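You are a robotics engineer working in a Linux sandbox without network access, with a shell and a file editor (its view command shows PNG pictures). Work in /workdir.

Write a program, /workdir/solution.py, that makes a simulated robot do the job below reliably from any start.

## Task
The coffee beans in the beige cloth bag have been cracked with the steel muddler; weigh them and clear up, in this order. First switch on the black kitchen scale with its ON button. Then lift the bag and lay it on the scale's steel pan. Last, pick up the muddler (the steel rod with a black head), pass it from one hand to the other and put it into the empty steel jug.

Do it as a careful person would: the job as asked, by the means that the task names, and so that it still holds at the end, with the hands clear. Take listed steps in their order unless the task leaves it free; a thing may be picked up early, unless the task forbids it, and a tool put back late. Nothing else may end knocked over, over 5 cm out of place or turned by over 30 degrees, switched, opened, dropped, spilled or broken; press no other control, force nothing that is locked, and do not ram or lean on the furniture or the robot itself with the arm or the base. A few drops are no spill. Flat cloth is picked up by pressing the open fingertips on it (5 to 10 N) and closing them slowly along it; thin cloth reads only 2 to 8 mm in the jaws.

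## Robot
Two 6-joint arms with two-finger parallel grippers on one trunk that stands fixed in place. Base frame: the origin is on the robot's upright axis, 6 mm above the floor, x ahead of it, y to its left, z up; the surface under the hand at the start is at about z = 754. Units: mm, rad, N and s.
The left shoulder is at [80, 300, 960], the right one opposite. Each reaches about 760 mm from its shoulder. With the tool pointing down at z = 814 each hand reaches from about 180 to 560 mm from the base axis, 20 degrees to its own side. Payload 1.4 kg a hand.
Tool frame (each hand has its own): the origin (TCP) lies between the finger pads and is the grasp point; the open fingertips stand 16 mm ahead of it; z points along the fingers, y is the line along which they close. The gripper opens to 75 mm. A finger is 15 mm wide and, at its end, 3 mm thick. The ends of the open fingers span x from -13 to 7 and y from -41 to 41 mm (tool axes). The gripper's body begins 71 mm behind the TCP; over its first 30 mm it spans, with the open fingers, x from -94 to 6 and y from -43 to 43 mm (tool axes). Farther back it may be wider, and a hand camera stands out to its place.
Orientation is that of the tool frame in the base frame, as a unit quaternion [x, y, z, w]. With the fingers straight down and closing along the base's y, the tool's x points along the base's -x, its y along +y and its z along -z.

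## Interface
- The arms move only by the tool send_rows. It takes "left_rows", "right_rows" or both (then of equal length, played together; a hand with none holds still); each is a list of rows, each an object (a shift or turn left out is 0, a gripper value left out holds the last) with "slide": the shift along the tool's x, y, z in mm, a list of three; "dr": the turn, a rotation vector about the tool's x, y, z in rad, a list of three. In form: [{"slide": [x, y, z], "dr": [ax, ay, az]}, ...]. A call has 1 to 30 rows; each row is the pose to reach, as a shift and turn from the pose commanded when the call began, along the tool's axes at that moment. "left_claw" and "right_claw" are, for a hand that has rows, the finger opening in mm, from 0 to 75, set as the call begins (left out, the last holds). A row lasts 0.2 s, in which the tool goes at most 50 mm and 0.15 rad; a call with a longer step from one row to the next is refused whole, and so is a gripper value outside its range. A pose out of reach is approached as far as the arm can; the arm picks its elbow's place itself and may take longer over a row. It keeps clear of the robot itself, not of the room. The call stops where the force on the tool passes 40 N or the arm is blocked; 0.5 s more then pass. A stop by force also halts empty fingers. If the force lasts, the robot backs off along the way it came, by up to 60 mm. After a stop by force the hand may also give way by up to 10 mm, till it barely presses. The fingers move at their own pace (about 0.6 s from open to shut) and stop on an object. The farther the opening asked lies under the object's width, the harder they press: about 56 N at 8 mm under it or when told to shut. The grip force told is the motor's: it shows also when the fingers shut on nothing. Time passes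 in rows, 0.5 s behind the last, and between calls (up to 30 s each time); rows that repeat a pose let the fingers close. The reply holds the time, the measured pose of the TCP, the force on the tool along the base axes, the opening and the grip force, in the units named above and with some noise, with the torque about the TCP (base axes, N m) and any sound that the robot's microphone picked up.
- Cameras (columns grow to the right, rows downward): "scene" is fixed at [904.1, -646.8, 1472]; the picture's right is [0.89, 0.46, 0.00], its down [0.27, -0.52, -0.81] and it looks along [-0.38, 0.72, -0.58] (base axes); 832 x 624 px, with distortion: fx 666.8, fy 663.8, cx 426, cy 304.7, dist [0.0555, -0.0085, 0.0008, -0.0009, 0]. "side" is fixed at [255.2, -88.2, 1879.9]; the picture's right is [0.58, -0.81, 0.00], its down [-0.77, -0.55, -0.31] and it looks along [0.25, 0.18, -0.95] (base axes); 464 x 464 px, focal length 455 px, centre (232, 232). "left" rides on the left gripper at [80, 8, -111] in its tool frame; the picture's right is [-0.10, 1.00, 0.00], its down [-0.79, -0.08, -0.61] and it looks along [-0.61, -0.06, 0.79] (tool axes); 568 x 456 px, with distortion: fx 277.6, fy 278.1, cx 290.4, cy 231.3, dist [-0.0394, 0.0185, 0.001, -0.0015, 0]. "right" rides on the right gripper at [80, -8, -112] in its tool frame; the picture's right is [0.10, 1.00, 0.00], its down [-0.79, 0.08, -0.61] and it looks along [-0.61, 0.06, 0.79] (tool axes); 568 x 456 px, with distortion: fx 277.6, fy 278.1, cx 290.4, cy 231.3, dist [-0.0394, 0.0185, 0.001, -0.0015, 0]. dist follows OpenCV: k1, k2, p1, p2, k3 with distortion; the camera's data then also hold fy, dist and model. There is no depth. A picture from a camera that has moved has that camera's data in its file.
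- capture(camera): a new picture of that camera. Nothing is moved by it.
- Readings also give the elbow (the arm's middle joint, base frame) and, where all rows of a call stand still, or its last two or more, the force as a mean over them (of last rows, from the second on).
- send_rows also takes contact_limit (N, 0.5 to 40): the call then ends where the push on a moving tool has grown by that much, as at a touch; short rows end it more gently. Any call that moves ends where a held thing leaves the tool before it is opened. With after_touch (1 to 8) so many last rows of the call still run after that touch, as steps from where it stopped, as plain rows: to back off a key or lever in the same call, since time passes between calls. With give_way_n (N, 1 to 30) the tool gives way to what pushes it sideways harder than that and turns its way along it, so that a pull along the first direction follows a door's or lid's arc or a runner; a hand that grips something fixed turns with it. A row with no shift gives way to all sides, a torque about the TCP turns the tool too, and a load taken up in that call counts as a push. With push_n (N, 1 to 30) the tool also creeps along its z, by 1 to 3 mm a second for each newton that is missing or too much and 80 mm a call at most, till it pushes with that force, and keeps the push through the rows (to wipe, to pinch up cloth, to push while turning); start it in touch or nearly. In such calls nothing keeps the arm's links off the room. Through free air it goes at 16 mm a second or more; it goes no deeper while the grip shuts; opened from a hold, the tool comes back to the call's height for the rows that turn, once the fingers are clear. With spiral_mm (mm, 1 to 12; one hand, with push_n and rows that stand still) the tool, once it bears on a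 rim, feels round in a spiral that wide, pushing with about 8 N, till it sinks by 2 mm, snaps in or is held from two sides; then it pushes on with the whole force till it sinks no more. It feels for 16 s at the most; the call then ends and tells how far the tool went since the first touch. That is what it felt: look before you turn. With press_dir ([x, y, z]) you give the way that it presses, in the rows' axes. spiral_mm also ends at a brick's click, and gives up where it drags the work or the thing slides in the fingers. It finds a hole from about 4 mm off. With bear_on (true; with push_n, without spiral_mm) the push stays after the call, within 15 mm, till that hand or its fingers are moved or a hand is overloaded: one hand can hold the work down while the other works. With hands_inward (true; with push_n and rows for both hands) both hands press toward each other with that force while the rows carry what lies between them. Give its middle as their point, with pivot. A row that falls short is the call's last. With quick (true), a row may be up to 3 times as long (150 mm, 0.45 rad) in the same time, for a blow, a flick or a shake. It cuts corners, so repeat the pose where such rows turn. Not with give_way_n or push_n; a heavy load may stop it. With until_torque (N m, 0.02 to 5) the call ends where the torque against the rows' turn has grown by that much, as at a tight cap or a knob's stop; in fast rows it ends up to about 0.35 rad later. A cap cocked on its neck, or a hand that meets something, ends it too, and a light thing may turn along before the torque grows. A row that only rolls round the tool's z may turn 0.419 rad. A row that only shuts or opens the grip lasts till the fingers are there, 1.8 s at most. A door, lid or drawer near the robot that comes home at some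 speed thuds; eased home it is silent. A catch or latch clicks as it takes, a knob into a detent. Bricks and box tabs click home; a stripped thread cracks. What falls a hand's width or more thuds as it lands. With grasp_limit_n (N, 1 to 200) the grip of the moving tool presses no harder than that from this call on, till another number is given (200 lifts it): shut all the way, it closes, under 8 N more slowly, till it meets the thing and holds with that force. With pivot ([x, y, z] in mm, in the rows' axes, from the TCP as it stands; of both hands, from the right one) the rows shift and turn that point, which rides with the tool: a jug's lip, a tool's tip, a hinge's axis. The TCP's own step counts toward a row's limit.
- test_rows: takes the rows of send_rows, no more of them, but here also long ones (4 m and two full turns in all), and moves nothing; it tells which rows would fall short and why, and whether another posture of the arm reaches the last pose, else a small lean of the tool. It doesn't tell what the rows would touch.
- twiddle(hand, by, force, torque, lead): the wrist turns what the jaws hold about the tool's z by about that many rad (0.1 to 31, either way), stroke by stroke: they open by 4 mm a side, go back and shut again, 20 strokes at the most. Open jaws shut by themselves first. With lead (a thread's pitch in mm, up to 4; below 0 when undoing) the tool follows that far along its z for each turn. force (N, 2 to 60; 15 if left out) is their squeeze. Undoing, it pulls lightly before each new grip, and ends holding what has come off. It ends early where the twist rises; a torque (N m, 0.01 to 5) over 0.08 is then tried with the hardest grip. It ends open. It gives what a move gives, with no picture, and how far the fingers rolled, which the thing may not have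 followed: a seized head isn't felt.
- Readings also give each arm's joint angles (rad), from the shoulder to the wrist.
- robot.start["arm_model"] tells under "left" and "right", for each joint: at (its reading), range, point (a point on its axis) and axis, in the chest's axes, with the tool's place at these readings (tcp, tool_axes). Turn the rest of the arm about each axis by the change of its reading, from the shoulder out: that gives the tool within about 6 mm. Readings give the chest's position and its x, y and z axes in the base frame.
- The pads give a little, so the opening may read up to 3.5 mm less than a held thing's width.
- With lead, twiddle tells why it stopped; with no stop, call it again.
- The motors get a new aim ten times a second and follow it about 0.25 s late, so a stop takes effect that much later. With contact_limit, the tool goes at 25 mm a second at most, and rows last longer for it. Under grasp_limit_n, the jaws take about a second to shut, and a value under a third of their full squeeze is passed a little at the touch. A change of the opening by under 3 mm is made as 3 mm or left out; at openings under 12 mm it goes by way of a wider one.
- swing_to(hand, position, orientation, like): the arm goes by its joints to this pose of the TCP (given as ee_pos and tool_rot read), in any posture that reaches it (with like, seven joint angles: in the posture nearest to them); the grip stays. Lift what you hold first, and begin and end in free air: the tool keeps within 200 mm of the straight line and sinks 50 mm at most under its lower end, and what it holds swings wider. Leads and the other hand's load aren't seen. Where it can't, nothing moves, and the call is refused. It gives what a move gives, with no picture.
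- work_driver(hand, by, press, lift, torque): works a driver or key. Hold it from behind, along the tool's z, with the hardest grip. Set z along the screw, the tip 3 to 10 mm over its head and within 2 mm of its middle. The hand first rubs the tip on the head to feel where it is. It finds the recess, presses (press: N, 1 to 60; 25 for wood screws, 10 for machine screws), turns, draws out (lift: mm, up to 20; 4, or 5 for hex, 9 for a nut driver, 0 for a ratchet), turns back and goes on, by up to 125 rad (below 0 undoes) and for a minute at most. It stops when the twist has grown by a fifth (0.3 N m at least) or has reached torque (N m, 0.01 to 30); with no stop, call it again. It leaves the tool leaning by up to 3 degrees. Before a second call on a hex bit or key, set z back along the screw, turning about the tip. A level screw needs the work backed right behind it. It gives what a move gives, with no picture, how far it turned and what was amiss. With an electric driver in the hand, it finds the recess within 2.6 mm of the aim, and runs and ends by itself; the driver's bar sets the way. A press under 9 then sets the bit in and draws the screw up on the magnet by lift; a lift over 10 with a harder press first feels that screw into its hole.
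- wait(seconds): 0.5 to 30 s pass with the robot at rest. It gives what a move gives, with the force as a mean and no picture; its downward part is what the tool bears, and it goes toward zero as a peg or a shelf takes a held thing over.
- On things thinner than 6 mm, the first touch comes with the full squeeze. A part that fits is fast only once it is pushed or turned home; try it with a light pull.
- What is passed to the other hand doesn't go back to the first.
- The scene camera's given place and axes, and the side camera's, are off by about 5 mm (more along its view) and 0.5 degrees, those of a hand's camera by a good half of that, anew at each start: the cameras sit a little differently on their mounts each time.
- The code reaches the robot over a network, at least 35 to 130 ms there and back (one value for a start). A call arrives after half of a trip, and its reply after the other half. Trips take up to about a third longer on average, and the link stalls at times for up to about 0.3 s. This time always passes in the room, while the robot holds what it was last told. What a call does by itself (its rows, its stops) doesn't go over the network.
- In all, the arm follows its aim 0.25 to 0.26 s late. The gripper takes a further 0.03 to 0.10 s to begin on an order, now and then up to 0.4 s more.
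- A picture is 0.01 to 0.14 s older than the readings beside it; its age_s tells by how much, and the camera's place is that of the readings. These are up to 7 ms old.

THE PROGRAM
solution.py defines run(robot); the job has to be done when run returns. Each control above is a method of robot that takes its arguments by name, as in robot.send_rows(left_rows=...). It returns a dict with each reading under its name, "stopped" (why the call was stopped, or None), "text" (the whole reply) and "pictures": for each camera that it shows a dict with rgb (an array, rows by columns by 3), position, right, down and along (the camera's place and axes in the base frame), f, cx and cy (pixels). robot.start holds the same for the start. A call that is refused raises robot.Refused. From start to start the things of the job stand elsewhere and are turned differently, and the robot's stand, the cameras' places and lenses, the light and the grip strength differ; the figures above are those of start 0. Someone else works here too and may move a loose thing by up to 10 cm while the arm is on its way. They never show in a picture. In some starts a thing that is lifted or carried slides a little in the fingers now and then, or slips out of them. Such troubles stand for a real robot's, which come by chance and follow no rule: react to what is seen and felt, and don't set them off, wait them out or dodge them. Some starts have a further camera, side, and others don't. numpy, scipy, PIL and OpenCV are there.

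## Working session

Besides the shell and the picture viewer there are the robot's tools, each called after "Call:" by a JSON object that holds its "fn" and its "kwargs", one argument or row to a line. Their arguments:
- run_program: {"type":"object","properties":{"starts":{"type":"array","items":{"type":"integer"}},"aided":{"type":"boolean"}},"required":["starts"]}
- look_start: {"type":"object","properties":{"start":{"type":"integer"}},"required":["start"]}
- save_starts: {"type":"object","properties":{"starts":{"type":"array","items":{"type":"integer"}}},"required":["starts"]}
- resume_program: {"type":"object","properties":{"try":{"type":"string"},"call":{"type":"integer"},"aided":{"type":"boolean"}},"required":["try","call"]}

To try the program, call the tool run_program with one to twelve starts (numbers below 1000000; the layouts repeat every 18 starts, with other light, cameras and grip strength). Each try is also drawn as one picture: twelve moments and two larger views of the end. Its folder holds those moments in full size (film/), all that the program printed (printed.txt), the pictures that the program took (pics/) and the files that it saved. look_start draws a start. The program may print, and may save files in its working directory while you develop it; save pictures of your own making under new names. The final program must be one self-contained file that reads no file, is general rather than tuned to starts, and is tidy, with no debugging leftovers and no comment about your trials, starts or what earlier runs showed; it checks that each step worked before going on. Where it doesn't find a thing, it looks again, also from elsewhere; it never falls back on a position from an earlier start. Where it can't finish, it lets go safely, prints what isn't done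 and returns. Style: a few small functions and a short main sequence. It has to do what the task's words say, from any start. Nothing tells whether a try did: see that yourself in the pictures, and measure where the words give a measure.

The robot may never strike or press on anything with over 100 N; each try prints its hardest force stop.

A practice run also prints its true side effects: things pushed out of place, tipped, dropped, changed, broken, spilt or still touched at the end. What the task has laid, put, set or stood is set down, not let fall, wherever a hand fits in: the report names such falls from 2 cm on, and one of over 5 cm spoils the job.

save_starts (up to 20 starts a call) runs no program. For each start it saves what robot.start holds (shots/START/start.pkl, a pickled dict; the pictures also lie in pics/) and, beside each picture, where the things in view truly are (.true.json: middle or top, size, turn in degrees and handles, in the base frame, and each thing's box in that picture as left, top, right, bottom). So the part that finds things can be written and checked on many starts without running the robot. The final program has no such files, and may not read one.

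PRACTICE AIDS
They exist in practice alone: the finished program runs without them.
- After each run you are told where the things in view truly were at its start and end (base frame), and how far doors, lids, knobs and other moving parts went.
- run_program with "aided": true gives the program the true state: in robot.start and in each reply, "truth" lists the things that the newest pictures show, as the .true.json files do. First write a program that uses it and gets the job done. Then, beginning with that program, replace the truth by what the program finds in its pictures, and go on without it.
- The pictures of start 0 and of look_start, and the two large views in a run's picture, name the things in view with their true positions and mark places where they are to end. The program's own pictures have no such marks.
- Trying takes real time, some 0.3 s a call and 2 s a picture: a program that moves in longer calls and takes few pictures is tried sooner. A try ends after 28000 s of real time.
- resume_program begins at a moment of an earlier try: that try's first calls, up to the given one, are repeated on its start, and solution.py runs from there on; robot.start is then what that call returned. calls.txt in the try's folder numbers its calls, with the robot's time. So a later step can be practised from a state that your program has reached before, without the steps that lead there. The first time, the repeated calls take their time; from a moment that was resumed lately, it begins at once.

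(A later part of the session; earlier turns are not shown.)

```bash
cd /workdir/dev && cat p1_kin.py p2_rig.py
```

```text
"""Switch the scale on, lay the bag on its pan, pass the muddler over and stand it in the jug."""
import cv2
import numpy as np
from scipy.spatial.transform import Rotation

X, Y, Z = 0, 1, 2

# The arms. Joints: swing, shoulder, elbow, wrist pitch, wrist yaw, roll.
SIDES = {"left": 1, "right": -1}
UPPER_ARM, FOREARM, WRIST, HAND, CRANK = 264.0, 252.3, 74.0, 166.3, 43.7
JOINT_LOW = np.array([-2.4, -1.4, 0.15, -1.15, -1.4, -1.95])
JOINT_HIGH = np.array([2.4, 1.95, 2.7, 1.65, 1.4, 1.95])
HOME = np.array([0, 0.466, 1.388, 1.284, 0, 0])
STIFFNESS = np.array([80, 80, 80, 10, 10, 10])  # N m / rad
FRICTION = np.array([3, 9, 6.5, 5.5, 7.5, 5.5]) / 1000  # rad that a joint trails its command
GIVE = np.array([0, 2.7, 0, 8, 11, 0]) / 1000  # rad / N m
PLAY = np.array([0, 0, 0, 2, 2, 0]) / 1000  # rad
PARK = np.array([0.5, -0.3, 1.76, 1.44, 0, 0])  # the left arm's; the right one's is its mirror image
FINGERTIP = np.array([5.0, 0, 16])
FINGER = ((0, 2, 9, 6), (-8, 4, -12, 12), (-15, 8, -42, 19), (-48, 8, -48, 17))  # balls: x, outward, z, radius
BODY = np.array([  # the hand as balls: tool x, y, z and radius
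    [-22, 25, -86, 28], [-22, -25, -86, 28], [-66, 25, -86, 28], [-66, -25, -86, 28],
    [-44, 0, -125, 36], [-44, 0, -166, 42], [80, 0, -111, 18], [35, 0, -135, 12]])

# What the readings hide, as a mean and a spread. Arm: joint zeros, tilt and shift of its foot, camera mount.
ARM_MEAN = np.r_[0, 0, 0.0045, 0, 0, 0, 0, -0.0196, 0, 0, 0, 2, np.zeros(6)]
ARM_SPREAD = np.r_[0.007, 0.005, 0.007, 0.05, 0.035, 0.045, 0.004, 0.005, 0.002, 1, 1.5, 1.5, [2] * 3, [0.0035] * 3]
CAMERA_SPREAD = np.r_[4, 4, 7, [0.007] * 3]
SLOTS = {"left": slice(0, 18), "right": slice(18, 36), "scene": slice(36, 42), "side": slice(42, 48),
         "scale": slice(48, 52), "jitter": slice(52, 58)}
JITTER = np.r_[[0.6] * 3, [0.002] * 3]

WORK_HEIGHT = 758.0  # first guess of the table's height, which the cameras correct
CRUISE = 170  # height over the table at which the hands travel
PAN_HEIGHT, BOARD_HEIGHT, MUDDLER_LENGTH = 24.0, 29.0, 210.0
BAR_FRONT, BAR_END, BAR_LOW, BAR_HIGH = 182, 422, 820, 893  # the crossbar on which the arms stand
PRESSES = (7, 14, 22, 30)  # N on the ON button, try by try
LOADS = {  # balls that cover a carried thing: x, y, z, radius
    "bag": np.array([(x, y, 30, 28) for x, y in ((-50, 0), (40, 0), (0, -40), (10, 100), (-35, 130), (-75, 125))]),
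    "muddler": np.array([(x, 0, 0, 13) for x in (13, 60, 105, 150, 197)]),
}


# ---------------------------------------------------------------- geometry

def shift(x=0.0, y=0.0, z=0.0):
    offset = np.stack(np.broadcast_arrays(x, y, z), -1)
    frame = np.tile(np.eye(4), offset.shape[:-1] + (1, 1))
    frame[..., :3, 3] = offset
    return frame


def turn(axis, angle):
    frame, i, j = shift(np.zeros(np.shape(angle))), (axis + 1) % 3, (axis + 2) % 3
    frame[..., i, i] = frame[..., j, j] = np.cos(angle)
    frame[..., j, i], frame[..., i, j] = np.sin(angle), -np.sin(angle)
    return frame


def frame_of(position, rotation):
    frame = shift(*position)
    frame[:3, :3] = rotation
    return frame


def nudge(six):
    """Frame for a shift and a rotation vector."""
    return frame_of(six[:3], cv2.Rodrigues(np.array(six[3:], float))[0])


def place(frame, points):
    """Points (n by 3) of a frame, or of a stack of frames, in the parent frame."""
    return np.asarray(points) @ frame[..., :3, :3].swapaxes(-1, -2) + frame[..., None, :3, 3]


def where(frame):
    return frame[..., :3, 3]


def length(vectors):
    return np.linalg.norm(vectors, axis=-1)


def unit(vectors):
    return vectors / np.maximum(length(vectors), 1e-9)[..., None]


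def grid(*axes):
    """All combinations of the values, as one flat array for each axis."""
    return [values.ravel() for values in np.meshgrid(*axes, indexing="ij")]


def pointing(heading, dip, roll=0.0):
    """Tool orientation with the fingers toward a heading, so far below the horizon."""
    return turn(Z, heading) @ turn(Y, np.pi / 2 + dip) @ turn(Z, roll)


# ---------------------------------------------------------------- arm model

def links(side, joints):
    """Frames of the six joints and of the tool, as the motors tell them."""
    q = np.moveaxis(joints, -1, 0)
    frames = [shift(60, 300 * side, 960) @ turn(Z, q[0])]
    for step in (shift(x=20) @ turn(Y, q[1]), shift(z=UPPER_ARM) @ turn(Y, q[2]),
                 shift(z=FOREARM) @ turn(Y, q[3]), shift(z=WRIST) @ turn(X, q[4]),
                 turn(Z, q[5]), shift(CRANK, 0, HAND)):
        frames.append(frames[-1] @ step)
    return frames


def solve_joints(side, tool):
    """Joint angles for a tool frame; the elbow comes out straight where it is out of reach."""
    wrist = where(tool @ shift(-CRANK, 0, -HAND)) - [60, 300 * side, 960]
    swing = np.arctan2(wrist[..., Y], wrist[..., X])
    rest = turn(Z, -swing) @ tool
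    pitch = np.arctan2(rest[..., X, Z], rest[..., Z, Z]) % (2 * np.pi)
    rest = turn(Y, -pitch) @ rest
    yaw = np.arctan2(-rest[..., Y, Z], rest[..., Z, Z])
    rest = turn(X, -yaw) @ rest
    out = length(wrist[..., :2]) - 20 - WRIST * np.sin(pitch)
    up = wrist[..., Z] - WRIST * np.cos(pitch)
    elbow = np.arccos(np.clip((out**2 + up**2 - UPPER_ARM**2 - FOREARM**2) / (2 * UPPER_ARM * FOREARM), -1, 1))
    shoulder = np.arctan2(out, up) - np.arctan2(FOREARM * np.sin(elbow), UPPER_ARM + FOREARM * np.cos(elbow))
    roll = np.arctan2(rest[..., Y, X], rest[..., X, X])
    return np.stack([swing, shoulder, elbow, pitch - shoulder - elbow, yaw, roll], -1)


def torques(side, joints, force, at=(0, 0, 0)):
    """Joint torques (N m) of a force at a point of the tool."""
    frames = links(side, joints)
    point = where(frames[-1] @ shift(*at))
    return np.stack([(np.cross(point - where(frame), force) * frame[..., :3, axis]).sum(-1)
                     for frame, axis in zip(frames, (Z, Y, Y, Y, X, Z))], -1) / 1000


def sag(side, joints):
    """Give and play of the gears under the hand's weight, which the motors do not see."""
    load = torques(side, joints, [0, 0, -8.8], at=(-35, 0, -120))
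    return load * GIVE + np.tanh(load / 0.1) * PLAY


class Trouble(Exception):
    """A step cannot be done."""


class Arm:
    """One arm: true poses from its readings, and moves in joint space."""

    def __init__(self, rig, name):
        self.rig, self.name, self.side = rig, name, SIDES[name]
        self.command = self.joints()
        self.mount = np.linalg.inv(self.told()) @ camera_frame(rig.reply["pictures"][name])
        self.carrying, self.held, self.load = None, None, np.zeros((0, 4))
        self.stale = []  # postures from which another look would tell nothing new

    def read(self, key):
        return self.rig.reply[f"{self.name}_{key}"]

    def told(self):
        return frame_of(self.read("ee_pos"), Rotation.from_quat(self.read("tool_rot")).as_matrix())

    def joints(self):
        return solve_joints(self.side, self.told())

    def bias(self, errors=None):
        """Error of the joint zeros, and the frame that corrects the arm as a whole."""
        errors = (self.rig.errors if errors is None else errors)[SLOTS[self.name]]
        tilt = nudge(np.r_[0, 0, 0, errors[6:9]])
        home, bent = links(self.side, np.array([HOME, HOME + errors[:6] + sag(self.side, HOME)]))[-1]
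        return errors[:6], shift(*(where(home) - where(tilt @ bent) + errors[9:12])) @ tilt

    def frames(self, joints, errors=None):
        zeros, base = self.bias(errors)
        return [base @ frame for frame in links(self.side, joints + zeros + sag(self.side, joints))]

    def tool(self):
        return self.frames(self.joints())[-1]

    def solve(self, tool, slack=0.0):
        """Joint readings at which the tool truly has this frame; NaN where it cannot."""
        zeros, base = self.bias()
        joints = solve_joints(self.side, np.linalg.inv(base) @ tool)
        reached = joints[..., 2] > 0.01
        joints = joints - zeros - sag(self.side, joints)
        reached &= ((joints > JOINT_LOW - slack) & (joints < JOINT_HIGH + slack)).all(-1)
        return np.where(reached[..., None], joints, np.nan)

    def balls(self, joints, opening=None):
        """Centres and radii of balls that cover the arm's far half, its hand and its load."""
        frames, half = self.frames(joints), (opening or self.read("finger_gap")) / 2
        fingers = [[x, sign * (half + out), z, radius] for x, out, z, radius in FINGER for sign in (1, -1)]
        parts = np.vstack([fingers, BODY, self.load])
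        elbow, wrist = where(frames[2]), where(frames[3])
        forearm = np.stack([elbow + (wrist - elbow) * part for part in (0, 0.33, 0.67, 1)], -2)
        return np.concatenate([place(frames[-1], parts[:, :3]), forearm], -2), np.r_[parts[:, 3], [42] * 4]

    def send(self, path, claw=None):
        """Command these joint angles, one row each."""
        for first in range(0, len(path), 30):
            part = np.array(path[first:first + 30])
            steps = np.linalg.inv(links(self.side, self.command)[-1]) @ links(self.side, part)[-1]
            rows = [{"slide": where(step).tolist(), "dr": Rotation.from_matrix(step[:3, :3]).as_rotvec().tolist()}
                    for step in steps]
            fingers = {} if claw is None else {f"{self.name}_claw": claw}
            try:
                self.rig.reply = self.rig.robot.send_rows(**{f"{self.name}_rows": rows}, **fingers)
            except self.rig.robot.Refused as refusal:
                raise Trouble(str(refusal)) from None
            stop = self.rig.reply["stopped"]
            self.command = self.joints() if stop else part[-1]
            if stop and claw is None:
                if "left the tool" in stop and self.carrying:
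                    raise Trouble(f"the {self.release()} slipped out of the {self.name} hand")
                raise Trouble(stop)

    def follow(self, *goals, pace=1.0):
        """Move the command through joint goals, at a share of the full pace."""
        path = [self.command]
        for goal in goals:
            tools = links(self.side, np.linspace(path[-1], goal, 11))[-1]
            far = length(np.diff(where(tools), axis=0)).max() / 35
            turned = length(np.diff(tools[:, :3, :3], axis=0).reshape(-1, 9)).max() / 0.16
            path += list(np.linspace(path[-1], goal, int(10 * max(far, turned) / pace) + 2)[1:])
        self.send(path[1:])

    def grip(self, opening):
        self.send([self.command], claw=opening)

    def hold(self, name, frame):
        """Note that the hand now carries a thing that has this frame."""
        self.carrying, self.held = name, np.linalg.inv(self.tool()) @ frame
        self.load = np.c_[place(self.held, LOADS[name][:, :3]), LOADS[name][:, 3]]
        self.rig.found.pop(name, None)

    def release(self):
        """Note that the hand is empty, and that what it carried is to be looked for below. Returns its name."""
        name, self.carrying, self.load = self.carrying, None, np.zeros((0, 4))
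        if name and name != self.rig.other(self).carrying:
            frame = self.tool() @ self.held
            self.rig.found[name] = np.r_[where(frame)[:2], self.rig.level(name), np.arctan2(frame[Y, X], frame[X, X])]
        return name

    def settle(self, goal, within=1.5):
        """Work the command until friction and load no longer keep the tool off its goal."""
        for _ in range(6):
            miss, lag = goal - self.joints(), self.command - self.joints()
            if length(where(links(self.side, goal)[-1]) - where(self.told())) < within:
                break
            reverse = (miss * lag < 0) & (np.abs(miss) > 0.002)
            self.follow(self.command + miss + reverse * np.sign(miss) * FRICTION)

    def leaning(self, joints, force):
        """The command with which the fingertips, held at these joint angles, press down with a force."""
        return joints + torques(self.side, joints, [0, 0, -force], FINGERTIP) / STIFFNESS


def camera_frame(picture):
    return frame_of(picture["position"], np.column_stack([picture[axis] for axis in ("right", "down", "along")]))


class View:
    """A picture, and the way from the base frame into it."""

    def __init__(self, rig, name, picture):
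        self.rig, self.name, self.picture, self.arm = rig, name, picture, rig.arms.get(name)
        self.told = camera_frame(picture)
        self.image = np.log(picture["rgb"].astype(np.float32) + 12)
        if self.arm:
            self.joints = solve_joints(self.arm.side, self.told @ np.linalg.inv(self.arm.mount))
            self.hide_gripper(self.arm.read("finger_gap") / 2)

    def hide_gripper(self, half):
        parts = [[[x, sign * (half + out), z] for x, out, z in
                  ((9, -2, 19), (9, 5, 19), (-14, -2, 0), (-45, -2, -66), (12, -2, -66), (12, 32, -66), (12, 20, -35))]
                 for sign in (1, -1)]
        parts.append([[x, y, z] for y in (-45, 45) for x, z in ((10, -64), (-30, -71), (-94, -110), (0, -125))])
        mask = np.zeros(self.image.shape[:2], np.uint8)
        for part in parts:
            cv2.fillConvexPoly(mask, cv2.convexHull(self.pixels(part, self.arm.mount).astype(np.int32)), 1)
        self.image[mask > 0] = np.nan

    def frame(self, errors=None):
        errors = self.rig.errors if errors is None else errors
        seat = self.arm.frames(self.joints, errors)[-1] @ self.arm.mount if self.arm else self.told
        return seat @ nudge(errors[SLOTS[self.name]][-6:] + errors[SLOTS["jitter"]])

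    def pixels(self, points, frame=None):
        frame, picture = self.frame() if frame is None else frame, self.picture
        x, y, depth = np.moveaxis((np.asarray(points) - where(frame)) @ frame[:3, :3], -1, 0)
        x, y = np.clip([x, y] / np.maximum(depth, 1e-3), -1.6, 1.6)
        k1, k2, p1, p2, k3 = picture.get("dist", np.zeros(5))
        square = np.minimum(x * x + y * y, 2.0)
        radial = 1 + square * (k1 + square * (k2 + square * k3))
        u = x * radial + 2 * p1 * x * y + p2 * (square + 2 * x * x)
        v = y * radial + p1 * (square + 2 * y * y) + 2 * p2 * x * y
        return np.stack([picture["f"] * u + picture["cx"], picture.get("fy", picture["f"]) * v + picture["cy"]], -1)

    def tone(self, mix, blur):
        """The picture's log colours made into one channel, by weights or by a function, and smoothed."""
        return cv2.GaussianBlur(mix(self.image) if callable(mix) else self.image @ np.float32(mix), (0, 0), blur)


def sample(image, pixels):
    """Values of an image at a 2-D array of pixel positions; NaN outside."""
    return cv2.remap(image, pixels.astype(np.float32), None, cv2.INTER_LINEAR,
                     borderMode=cv2.BORDER_CONSTANT, borderValue=np.nan)


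class Rig:
    """The robot with its latest readings, and what has been learnt about it and the room."""

    def __init__(self, robot):
        self.robot, self.reply = robot, robot.start
        self.errors = np.r_[ARM_MEAN, ARM_MEAN, np.zeros(12), 0, 0, WORK_HEIGHT + PAN_HEIGHT, 0, np.zeros(6)]
        self.doubt = np.diag(np.r_[ARM_SPREAD, ARM_SPREAD, CAMERA_SPREAD, CAMERA_SPREAD, 0, 0, 12, 0, JITTER]**2)
        self.arms = {name: Arm(self, name) for name in SIDES}
        self.fixed = [name for name in ("scene", "side") if name in robot.start["pictures"]]
        self.found = {}  # the things' poses: x, y, z of the foot, and heading
        self.explored = np.array([(60, 300 * side, 0, 300) for side in SIDES.values()])  # ground without tall clutter
        self.sketches, self.presses = dict(SKETCHES), list(PRESSES)
        self.alarms, self.doubted = set(), set()
        self.bag_arm = self.cloth = self.taker = self.origin = None

    def look(self, name):
        return View(self, name, self.robot.capture(camera=name)["pictures"][name])

    @property
    def table(self):
        return self.errors[SLOTS["scale"]][Z] - PAN_HEIGHT

    def level(self, name):
        return self.table + (BOARD_HEIGHT if name == "bag" else 0)

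    def other(self, arm):
        return next(other for other in self.arms.values() if other is not arm)
```

```bash
cd /workdir/dev && cat p3_fit.py p4_find.py
```

```text
# ---------------------------------------------------------------- seeing

GREY = (1 / 3, 1 / 3, 1 / 3)


def rim(x, y, z, half_x, half_y, corner, count):
    """Edge marks round a rounded rectangle that is brighter than its surroundings.

    A mark is a point, the way to its bright side and the way along its edge."""
    marks = []
    for quarter, signs in enumerate(((1, 1), (-1, 1), (-1, -1), (1, -1))):
        inner = np.array([half_x - corner, half_y - corner, 0])
        for angle in (quarter + np.array([0.125, 0.375, 0.625, 0.875])) * np.pi / 2 if corner else []:
            out = np.array([np.cos(angle), np.sin(angle), 0])
            marks.append((inner * [*signs, 0] + corner * out, out))
        out = np.round([np.cos(quarter * np.pi / 2), np.sin(quarter * np.pi / 2), 0])
        for part in (np.arange(count) + 0.5) / max(count, 1) * 2 - 1:
            marks.append((out * [half_x, half_y, 0] + part * inner * np.cross([0, 0, 1], out), out))
    return np.array([(point + [x, y, z], -out, np.cross([0, 0, 1], out)) for point, out in marks])


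ON_BUTTON = np.array([-108.2, 48, -4.8])
SCALE_MARKS = np.vstack([rim(0, 0, 0, 74.9, 72.8, 26.5, 8), rim(-108.2, 0, -6, 10.6, 23.6, 0, 4),
                         rim(*ON_BUTTON, 8.6, 8.6, 8.6, 0), rim(*ON_BUTTON * [1, -1, 1], 8.6, 8.6, 8.6, 0)])


def standing(x, y, z, heading):
    return shift(x, y, z) @ turn(Z, heading)


def marks_in_picture(view, marks, camera):
    """Pixels of marks, given the camera's frame among them, and the way across each edge."""
    pixels, bright, along = (view.pixels(marks[:, 0] + step, camera) for step in (0, marks[:, 1], marks[:, 2]))
    across = unit((along - pixels)[:, ::-1] * [1, -1])
    return pixels, across * np.sign((across * (bright - pixels)).sum(1))[:, None]


def fit_edges(view, model, mean, doubt, mix=GREY):
    """Fit a model's edges to a picture, starting from a belief about its parameters.

    model(parameters) gives the edge marks and the camera's frame among them.
    Returns the new belief and the share of the marks that lie on an edge."""
    values, axes = np.linalg.eigh(doubt)
    root = axes * np.sqrt(np.maximum(values, 0))

    def linear(offset):
        pixels, across = marks_in_picture(view, *model(mean + root @ offset))
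        moved = [model(mean + root @ offset + column * 0.01) for column in root.T]
        slopes = [(view.pixels(marks[:, 0], camera) - pixels) / 0.01 for marks, camera in moved]
        return pixels, across, np.array(slopes)

    def steps(image, pixels, across, width):
        return np.nan_to_num(sample(image, pixels + across * width) - sample(image, pixels - across * width))

    random, offset = np.random.default_rng(0), np.zeros(len(mean))
    for spread, blur in ((1.2, 3.0), (0.4, 2.0), (0.15, 1.2)):
        pixels, across, slopes = linear(offset)
        trials = random.normal(size=(8000, len(mean))) * spread * random.uniform(0.2, 1, (8000, 1))
        contrast = steps(view.tone(mix, blur), pixels + np.tensordot(trials, slopes, 1), across, blur)
        offset = offset + trials[np.tanh(contrast / 0.3).sum(1).argmax()]
    image = view.tone(mix, 0.7)
    for reach in (6, 4, 2.5, 2):
        pixels, across, slopes = linear(offset)
        slopes, search = (slopes * across).sum(-1), np.arange(-reach, reach + 0.1, 0.25)
        contrast = steps(np.exp(image), pixels + search[:, None, None] * across, across, 0.7)
        best = contrast.argmax(0)
        seen = (best > 0) & (best < len(search) - 1) & (contrast.max(0) > 8)
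        wanted, miss = search[best] + offset @ slopes, search[best]
        for _ in range(6):
            weight = seen / (1 + (miss / (reach / 5))**2) / 0.6**2
            information = np.eye(len(mean)) + slopes * weight @ slopes.T
            offset = np.linalg.solve(information, slopes * weight @ wanted)
            miss = wanted - offset @ slopes
    share = np.mean(seen & (np.abs(miss) < 1))
    return mean + root @ offset, root @ np.linalg.solve(information, root.T), share, length(offset)


def fit_scale(rig, view, guess=None):
    """Fit the scale in a picture, afresh if there is a new guess at its pose.

    That tells where it is, and how the camera and its arm are off."""
    def model(errors):
        return SCALE_MARKS, np.linalg.inv(standing(*errors[SLOTS["scale"]])) @ view.frame(errors)

    def forget(slots, values, spreads):
        errors[slots], doubt[slots], doubt[:, slots] = values, 0, 0
        doubt[slots, slots] = np.square(spreads)

    errors, doubt = rig.errors.copy(), rig.doubt.copy()
    if guess is not None:
        forget(np.r_[SLOTS["scale"]][[0, 1, 3]], guess[[0, 1, 3]], [15, 15, 0.08])
    errors, doubt, share, surprise = fit_edges(view, model, errors, doubt)
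    note('fit', view.name, share, surprise)
    if share < 0.5 or surprise > 6:
        return False
    forget(np.r_[SLOTS["jitter"]], 0, JITTER)
    rig.errors, rig.doubt = errors, doubt
    rig.found["scale"] = errors[SLOTS["scale"]] - [0, 0, PAN_HEIGHT, 0]
    return True




RED, BLUE, CYAN, COOLNESS, REDNESS = (1, 0, 0), (0, 0, 1), (0, 0.5, 0.5), (-1, 0, 1), (1, -1, 0)
HUES = np.float32([(1, -1, 0), (0, 1, -1)]).T


def more(step):
    return lambda difference: difference / step


def less(step):
    return more(-step)


def unlike(step):
    return lambda difference: np.abs(difference) / step


def alike(step):
    return lambda difference: 2 - np.abs(difference) / step


def arc(radius, start, end):
    angles = np.radians(np.linspace(start, end, 17))
    return (radius * np.c_[np.cos(angles), np.sin(angles)]).tolist()


# A sketch is a list of strokes: a line seen from above, its height over the thing's foot, the colour mix to
# look at, the offsets to its left to compare with, and how the line should differ from what lies there.
STEEL_HALF = [([(120, 0), (160, 0)], 14, CYAN, [-24, 24], more(0.5)),
              ([(160, 0), (200, 0)], 14, CYAN, [-24, 24], more(0.5)),
              ([(120, 0), (200, 0)], 14, COOLNESS, [-24, 24], more(0.2)),
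              ([(200, -4), (200, 4)], 14, CYAN, [-28, -45], more(0.4)),
              ([(130, 26), (235, 26), (235, -26), (130, -26)], 8, CYAN, [18], alike(0.12)),
              ([(130, 26), (235, 26), (235, -26), (130, -26)], 8, COOLNESS, [18], alike(0.05)),
              ([(130, 26), (235, 26)], 8, REDNESS, [-52, -70], alike(0.03))]
SKETCHES = {
    "scale": [([(-50, -60), (55, -62), (62, 55), (-50, 60)], 24, BLUE, [-28], more(0.5)),
              ([(-86, -55), (-86, 55)], 18, RED, [-25], less(0.9)),
              ([(-85, -67), (-126, -64), (-126, 64), (-85, 67)], 18, RED, [28], less(0.2)),
              ([(-55, -50), (55, -50), (55, 50), (-55, 50)], 24, BLUE, [70], alike(0.15)),
              ([(-108, -16), (-108, 16)], 18, BLUE, [-20, 20], more(0.25))],
    "muddler": [*STEEL_HALF,
                ([(75, 0), (120, 0)], 14, CYAN, [-20, 20], more(0.45)),
                ([(33, 0), (75, 0)], 14, CYAN, [-20, 20], more(0.45)),
                ([(8, 0), (20, 0)], 14, COOLNESS, [-21, 21], more(0.2)),
                ([(8, 0), (20, 0)], 14, RED, [-21, 21], less(0.1)),
                ([(18, -6), (18, 6)], 20, RED, [-17], less(0.7)),
                ([(60, 21), (200, 21)], 8, CYAN, [-42, 16], alike(0.14))],
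    "jug": [(arc(26, -160, 160), 111, COOLNESS, [-19], more(0.15)),
            ([(-44, -3)] + arc(35, -135, -15), 111, BLUE, [-5, 4], more(0.22)),
            (arc(35, 15, 135) + [(-44, 3)], 111, BLUE, [-5, 4], more(0.22)),
            ([(44, 0), (58, 0)], 98, BLUE, [-16, 16], more(0.5))],
    "bag": [([(12, 76), (19, 45), (22, 0), (20, -22), (14, -38)], 17, GREY, [-9, 9], less(0.15)),
            ([(-18, 66), (-30, 45), (-44, 20), (-54, 2)], 15, GREY, [-8, 8], less(0.12)),
            ([(22, 81), (35, 62), (48, 44)], 17, GREY, [-7, 7], less(0.12)),
            ([(-30, 73), (-60, 56), (-75, 15), (-72, -20), (-50, -55), (-15, -68)], 3, GREY, [-8, 8], less(0.08)),
            ([(0, 120), (-25, 132), (-60, 135)], 0, BLUE, [-30, 30], more(0.4))],
    "steel end": [(arc(7, 0, 360), 202, RED, [-12], more(0.3)), (arc(7, 0, 360), 202, BLUE, [-12], more(0.5))],
}


def cloth_hue(view, pose):
    patch = place(standing(*pose), np.stack(grid(range(-25, 25), range(-25, 25), [15]), -1))
    return np.nanmedian(sample(view.image @ HUES, view.pixels([patch])), (0, 1))


def crumpled_bag(hue):
    """A sketch of the bag that holds when its creases have changed: a pouch of this hue, and the pale tail."""
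    def cloth(image):
        return np.maximum(1 - length(cv2.blur(np.nan_to_num(image) @ HUES, (5, 5)) - hue) / 0.11, 0)

    return [(arc(48, 140, 215), 12, cloth, [-36], more(0.5)),
            (arc(52, 215, 290), 12, cloth, [-36], more(0.5)),
            ([(48, -35), (48, 45)], 12, cloth, [-36], more(0.5)),
            (arc(22, 150, 400), 15, cloth, [-85], more(0.5)),
            ([(8, 118), (-22, 130), (-62, 128)], 10, BLUE, [-32, 105], more(0.5))]


def pairs(line, offsets):
    """Points along a line, each with a point to its side."""
    line = np.array(line, float)
    way = np.r_[0, np.cumsum(length(np.diff(line, axis=0)))]
    stops = np.linspace(1, way[-1] - 1, int(np.clip(way[-1] / 9, 2, 10)))
    ahead, behind = (np.stack([np.interp(stops + step, way, axis) for axis in line.T], -1) for step in (1, -1))
    points, left = (ahead + behind) / 2, unit(ahead - behind)[:, ::-1] * [-1, 1]
    return np.vstack([np.stack([points, points + offset * left], 1) for offset in offsets])


def likeness(view, sketch, middle, span, step, headings):
    """How well (1 at best) a sketch fits, for each heading and each place of a level grid round a middle."""
    count, faults = 2 * int(span / step) + 1, 0
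    for line, height, mix, offsets, test in sketch:
        points = pairs(line, offsets)
        border = int(length(points).max() / step) + 2
        ticks = (np.arange(count + 2 * border) - border - count // 2) * step
        ground = np.stack(np.meshgrid(ticks, ticks, [0.0], indexing="ij"), -1)[:, :, 0] + middle
        tone = sample(view.tone(mix, 0.5), view.pixels(ground + [0, 0, height]))
        tone = cv2.GaussianBlur(tone, (0, 0), min(np.abs(offsets).min() / 4, 3) / step)
        scores = np.zeros((len(headings), count, count), np.float32)
        for score, heading in zip(scores, headings):
            for (i, j), (k, m) in np.round(points @ turn(Z, heading)[:2, :2].T / step).astype(int) + border:
                difference = tone[i:i + count, j:j + count] - tone[k:k + count, m:m + count]
                score += cv2.patchNaNs(test(difference)).clip(-1, 1)
        faults = faults + (1 - scores / len(points))**2 / len(sketch)
        if 'PARTS' in globals(): PARTS.append(scores / len(points))  # dev
    return 1 - np.sqrt(faults), ground[border:-border, border:-border]


def pinpoint(view, sketch, pose):
    """The score and the middle of the well-fitting poses near a rough one."""
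    headings = pose[3] + np.linspace(-15, 15, 11) / size(sketch)
    scores, places = likeness(view, sketch, pose[:3], 12, 1.5, headings)
    weights = np.exp((scores - scores.max()) / 0.02)
    weights /= weights.sum()
    return scores.max(), np.r_[np.tensordot(weights.sum(0), places, 2), weights.sum((1, 2)) @ headings]


def size(sketch):
    return max(length(np.array(stroke[0])).max() for stroke in sketch)


def spot(view, sketch, middle, span):
    """The few poses (x, y, z, heading) round a middle at which a sketch fits best, with their scores."""
    headings = np.linspace(0, 2 * np.pi, int(size(sketch) / 2), endpoint=False)
    scores, places = likeness(view, sketch, middle, span, 2.1 + size(sketch) * span / 60000, headings)
    best = []
    for _ in range(4):
        k, i, j = np.unravel_index(scores.argmax(), scores.shape)
        best.append(pinpoint(view, sketch, np.r_[places[i, j], headings[k]]))
        scores[:, length(places - places[i, j]) < 30] = -1
    return sorted(best, key=lambda fit: -fit[0])
```

```bash
cd /workdir/dev && cat p5_plan.py p6_look.py
```

```text
# ---------------------------------------------------------------- moving about

POSTS = {  # upright cylinders that cover a thing: x, y, radius, height
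    "scale": [(0, 0, 92, 24), (-70, 0, 88, 24)],
    "jug": [(0, 0, 46, 112), (52, 0, 32, 108)],
    "filled jug": [(0, 0, 85, 215)],
    "bag": [(0, 0, 130, -6), (0, 0, 75, 18), (-30, 120, 55, 5)],
    "muddler": [(x, 0, 24, 26) for x in (15, 60, 105, 150, 195)],
}


def posts(name, pose):
    x, y, radius, height = np.transpose(POSTS[name])
    return np.c_[place(standing(*pose), np.c_[x, y, height]), radius]


def gaps(arm, joints, ignore=()):
    """Room (mm) between each ball of the arm and the nearest thing that is known to be there."""
    rig, other = arm.rig, arm.rig.other(arm)
    centres, radii = arm.balls(joints)
    x, y, z = np.moveaxis(centres, -1, 0)
    room = np.minimum(z - rig.table, np.max([x - BAR_FRONT, z - BAR_HIGH, BAR_LOW - z, np.abs(y) - BAR_END], 0))
    trunk = [(60, 300, 1020, 60), (60, -300, 1020, 60), (-30, 0, 2000, 45)]
    things = [posts(name, pose) for name, pose in rig.found.items() if name not in ignore]
    for post_x, post_y, top, radius in np.vstack([trunk, *things]):
        room = np.minimum(room, np.maximum(np.hypot(x - post_x, y - post_y) - radius, z - top))
    if "arm" not in ignore:
        for centre, radius in zip(*other.balls(other.command)):
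            room = np.minimum(room, length(centres - centre) - radius)
    return room - radii


def headroom(arm, joints):
    """Height of the arm over the table, less an allowance for tall clutter away from the things that were found."""
    centres, radii = arm.balls(joints)
    away = np.full(centres.shape[:-1], np.inf)
    for x, y, _, radius in arm.rig.explored:
        away = np.minimum(away, np.hypot(centres[..., X] - x, centres[..., Y] - y) - radius)
    return (centres[..., Z] - radii - np.clip(1.2 * (away + radii - 100), 0, 120)).min(-1) - arm.rig.table


def strain(joints):
    """Grows as a posture nears the limits of the joints."""
    return (((2 * joints - JOINT_LOW - JOINT_HIGH) / (JOINT_HIGH - JOINT_LOW))**6).sum(-1)


def weigh_plans(arm, stages, cost, room=25, ignore=(), balls=slice(None)):
    """Joint angles for tool frames (stage by plan), and each plan's cost with its strain and lack of room."""
    joints = arm.solve(np.array(stages))
    possible = np.isfinite(joints).all((0, 2))
    free = gaps(arm, joints[:, possible], ignore)[..., balls].min((0, 2))
    extra = np.full(len(possible), np.inf)
    extra[possible] = np.where(free > 0, 3 * np.maximum(1 - free / room, 0)**2, np.inf)
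    extra[possible] += 0.5 * strain(joints[:, possible]).max(0)
    return joints, cost + extra


def cheapest(joints, cost):
    note('plan', cost.min(), np.argmin(cost), joints[-1, np.argmin(cost)])
    if not np.isfinite(cost.min()):
        raise Trouble("out of reach")
    return joints[:, np.argmin(cost)]


def travel(arm, goal):
    """Go to joint angles by a short way that stays high and clear of things."""
    if np.allclose(arm.command, goal):
        return
    part, random, best = np.linspace(0, 1, 25)[:, None, None], np.random.default_rng(0), np.zeros((2, 1, 6))
    for spread in (0.5, 0.25, 0.1):
        detours = best + random.normal(size=(2, 150, 6)) * np.linspace(0, spread, 150)[:, None]
        ways = arm.command + part * (goal - arm.command) + np.sin(np.pi * part) * detours[0]
        ways += np.sin(2 * np.pi * part) * detours[1] / 3
        free, height = gaps(arm, ways).min(-1), headroom(arm, ways)
        tips = where(links(arm.side, ways)[-1])
        from_end = np.minimum(length(tips - tips[0]), length(tips - tips[-1]))
        tight = (np.minimum(35, free[[0, -1]].min() + 0.2 * from_end) - free).max(0)
        low = (np.minimum(CRUISE, height[[0, -1]].min() + 0.7 * from_end) - height).max(0)
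        beyond = ((ways < JOINT_LOW - 0.1) | (ways > JOINT_HIGH + 0.1))[1:].any((0, 2))
        long = length(np.diff(tips, axis=0)).sum(0) / 8 + 10 * length(np.diff(ways, axis=0)).sum(0)
        choice = np.argmin(4 * tight + low + long + 1000 * beyond)
        best = detours[:, [choice]]
    if tight[choice] > 8 or low[choice] > 25: note('travel', arm.name, tight[choice], low[choice], free[:, choice].min())  # dev
    if len(arm.load): note('carry', tips[:, choice, Z].max() - arm.rig.table)  # dev
    arm.follow(*ways[3::3, choice], pace=0.6 if len(arm.load) else 1.0)


def park(arm):
    """Take an empty hand out of the way."""
    if not arm.carrying:
        travel(arm, PARK * [arm.side, 1, 1, 1, 1, 1])


def rise(arm, stages):
    """Go back up through those of the stages that the hand has passed."""
    nearest = length(where(links(arm.side, stages)[-1]) - where(arm.told())).argmin()
    arm.follow(*stages[nearest::-1], pace=0.3)


def bearing(arm, point):
    return np.arctan2(point[Y] - 300 * arm.side, point[X] - 60)


def reach(arm, point):
    return np.hypot(point[Y] - 300 * arm.side, point[X] - 60)


def by_fingertips(frames):
    """Tool frames whose fingertips have their lowest edge where these frames have their origin."""
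    return frames @ shift(0.5 + 6 * np.tanh(frames[..., Z, X] / 0.3), 0, -FINGERTIP[Z])


def outline(sketch, pose):
    """The points that have to be in view for a sketch to fit."""
    return place(standing(*pose), [(*point, height) for line, height, _, offsets, _ in sketch
                                   for point in pairs(line, offsets).reshape(-1, 2)[::3]])


def behind_bar(eyes, points):
    """For each eye, the share of the points that the crossbar hides from it."""
    rays = eyes[:, None] - points
    heights = np.linspace(BAR_LOW, BAR_HIGH, 4)[:, None, None]
    x, y, _ = np.moveaxis(points + rays * ((heights - points[:, Z]) / rays[..., Z])[..., None], -1, 0)
    return ((x < BAR_FRONT + 5) & (np.abs(y) < BAR_END + 10)).any(0).mean(1)


def viewpoints(arm, points, distance=280, side=(0, 0, 1)):
    """Postures from which the hand's camera has some points in view, clear of its fingers and load, with costs."""
    aside, dip, roll, far, off_centre = grid(np.linspace(-0.9, 0.9, 5), np.linspace(0.4, 2, 9), np.linspace(-1.5, 1.5, 7),
                                             [0.7, 0.85, 1, 1.2, 1.4, 1.7, 2.1, 2.7], [-0.4, 0, 0.4])
    sight = where(arm.mount) + (distance * far)[:, None] * unit(where(shift(-0.25, off_centre, 0.97)))
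    target = points.mean(0)
    tools = shift(*target) @ pointing(bearing(arm, target) + aside, dip, roll) @ shift(*-sight.T)
    eyes = tools @ arm.mount
    right, down, depth = place(np.linalg.inv(eyes), points).T
    outside = np.maximum(np.abs(down / depth + 0.46) - 0.3, np.abs(right / depth) - 0.9).clip(0).max(0)
    facing = unit(where(eyes) - target) @ side
    cost = (0.3 * aside**2 + 0.1 * roll**2 + 3 * (1 / facing.clip(0.01) - 1) + 2 * np.abs(far - 1)
            + 12 * outside + 12 * behind_bar(where(eyes), points) + (reach(arm, where(tools).T) - 500).clip(0) / 40
            + np.where(off_centre, 0.3, 10 * bool(arm.carrying)))
    joints, cost = weigh_plans(arm, [tools], cost, room=40)
    if arm.stale:
        cost += (3 - 2 * length(joints - np.array(arm.stale)[:, None]).min(0)).clip(0)
    return joints, np.where(headroom(arm, joints[0]) > 160, cost, np.inf)


# ---------------------------------------------------------------- finding the things

SURE = {"scale": 0.6, "muddler": 0.72, "jug": 0.6, "bag": 0.52}  # least likeness at which a thing counts as seen


def sightings(rig, name, arms):
    """Scored guesses at a thing's pose: first from the fixed cameras, then from one hand's picture after another."""
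    sketch = STEEL_HALF if name == "muddler" else rig.sketches[name]  # the crossbar may hide the muddler's head
    for arm in rig.arms.values():
        park(arm)
    for camera in rig.fixed: record('fixed', '', rig.look(camera), 0, [0])  # dev
    yield [fit for camera in rig.fixed for fit in spot(rig.look(camera), sketch, [500, 0, rig.level(name)], 850)]
    for out, swing in zip(*grid([280, 560], [0.3, -0.7, 1.3])):
        for arm in arms:
            target = np.array([60 + out * np.cos(swing), (300 + out * np.sin(swing)) * arm.side, rig.level(name)])
            view = look_at(arm, target[None], 460)
            record('survey', '', view, 0, target)  # dev
            yield spot(view, sketch, target, 450)[:1]


def hints(rig, name, arms):
    """Where to look closely for a thing: twice where it was last, then at the best few guesses from each picture."""
    if name in rig.found:
        yield from [rig.found[name]] * 2
    for fits in sightings(rig, name, arms):
        note('hints', name, *[np.r_[score, pose[:2]] for score, pose in fits])
        tried = []
        for score, pose in sorted(fits, key=lambda fit: -fit[0]):
            if score > SURE[name] - 0.1 and len(tried) < 3 and all(length(pose[:2] - old) > 70 for old in tried):
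                tried.append(pose[:2])
                yield pose


def best_eye(arms, points):
    """The arm whose camera gets the best view of some points; None if none gets a fair one."""
    costs = {arm: viewpoints(arm, points)[1].min() for arm in arms}
    return min(costs, key=costs.get) if min(costs.values()) < 12 else None


def look_at(arm, points, *how):
    park(arm.rig.other(arm))
    travel(arm, cheapest(*viewpoints(arm, points, *how))[0])
    return arm.rig.look(arm.name)


def measure(rig, view, name, hint):
    """The score and the exact pose of a thing that a close picture shows near a hint."""
    sketch = rig.sketches[name]
    score, pose = spot(view, sketch, [*hint[:2], rig.level(name)], max(200, size(sketch) + 60))[0]
    record('measure', name, view, score, pose)  # dev
    if name == "scale" and score > SURE[name] - 0.15:
        return (1, rig.found["scale"]) if fit_scale(rig, view, pose) else (0, pose)
    return score, pose


def locate(rig, name, arm=None):
    """Find a thing, and measure it with the camera of this hand or else of the better placed one.

    A middling likeness counts only where a look from another side agrees with it."""
    arms = [arm] if arm else rig.arms.values()
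    for pose in hints(rig, name, arms):
        for look in range(4):
            hint, points = pose, outline(rig.sketches[name], pose)
            arm = best_eye(arms, points)
            if not arm or reach(arm, hint) > 950:
                break
            view = look_at(arm, points)
            score, pose = measure(rig, view, name, hint)
            arm.stale.append(arm.command)
            if score < SURE[name]:
                break
            if length((pose - hint)[:2]) < (40 if score > SURE[name] + 0.12 else 12 if look else 0):
                rig.found[name], rig.explored = pose, np.vstack([rig.explored, posts(name, pose)])
                rig.doubted.discard(name)
                for arm in rig.arms.values():
                    arm.stale.clear()
                return view
    raise Trouble(f"the {name} is not to be seen")


def sight_rod(arm, view):
    """Correct the hold on the muddler by how far it has pivoted between the fingers, and return that angle.

    The mirror-like rod shows as a strip with edges at its sides, streaks along it and no edges across it."""
    pivots, grip = np.radians(np.arange(-22, 22.1, 0.5)), where(np.linalg.inv(arm.held))[X]
    free = np.arange(grip + 30, MUDDLER_LENGTH - 15, 3) if grip < MUDDLER_LENGTH / 2 else np.arange(15, grip - 30, 3)
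    axes = place(arm.tool() @ turn(Y, pivots) @ arm.held, where(shift(free)))[:, :, None]
    sideways = unit(np.cross(axes[:, -1:] - axes[:, :1], axes - where(view.frame())))
    image = cv2.GaussianBlur(view.image, (0, 0), 0.7)
    strips = np.array([sample(image, pixels) for pixels in view.pixels(axes + np.arange(-21, 22)[:, None] * sideways)])
    across, along = (step / (length(step) + 0.15)[..., None] for step in map(
        np.nan_to_num, (strips[:, :, 2:] - strips[:, :, :-2], np.diff(strips[:, :, 1:-1], axis=1))))
    offsets = np.arange(-7, 8)
    off_axis = np.abs(np.arange(-20, 21)[:, None] - offsets)
    edges = length(across).mean(1) @ np.exp(-(off_axis - 11.7)**2 / 2) / 4.9
    streaks = (length(across.mean(1)) - 1.5 * length(along).mean(1)) @ (off_axis < 14) / 27
    scores = (edges + streaks - offsets**2 / 1000).max(1)
    note('pivot', view.name, np.degrees(pivots[scores.argmax()]), scores.max(), scores[np.abs(pivots - pivots[scores.argmax()]) > 0.09].max())
    record('rod', 'muddler', view, 0, arm.tool() @ arm.held)  # dev
    pivot = pivots[scores.argmax()] if scores.max() > 0.2 else 0
    arm.hold("muddler", arm.tool() @ turn(Y, pivot) @ arm.held)
    return pivot


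def check_in_place(rig, name):
    """Raise the alarm where a camera shows that a thing has been moved; once at most for each camera."""
    for camera in [*rig.fixed, *rig.arms]:
        view = rig.look(camera)
        score, pose = spot(view, rig.sketches[name], rig.found[name][:3], 130)[0]
        record('hover', name, view, score, pose - rig.found[name])  # dev
        clearly = score > max(SURE[name], pinpoint(view, rig.sketches[name], rig.found[name])[0] + 0.05) + 0.05
        if clearly and 20 < length((pose - rig.found[name])[:2]) < 130 and (camera, name) not in rig.alarms:
            rig.alarms.add((camera, name))
            rig.doubted.add(name)
            raise Trouble(f"the {name} seems to have been moved")


def come_down(arm, name, stages, force):
    """Go down on a thing through the stages, from the first, and bear on it with a force."""
    try:
        check_in_place(arm.rig, name)
        for before, goal in zip(stages, stages[1:-1]):
            arm.follow(arm.command + goal - before, pace=0.3)
            arm.settle(goal)
        check_in_place(arm.rig, name)
        arm.follow(arm.command + arm.leaning(stages[-1], force) - stages[-2], pace=0.2)
    except Trouble:
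        rise(arm, stages)
        raise


def approach(arm, name, plans):
    """Bring the hand to the first stage of the best plan for a thing. Returns all its stages."""
    if name in arm.rig.doubted:
        locate(arm.rig, name, arm)
    stages = cheapest(*plans(arm, standing(*arm.rig.found[name])))
    travel(arm, stages[0])
    return stages
```

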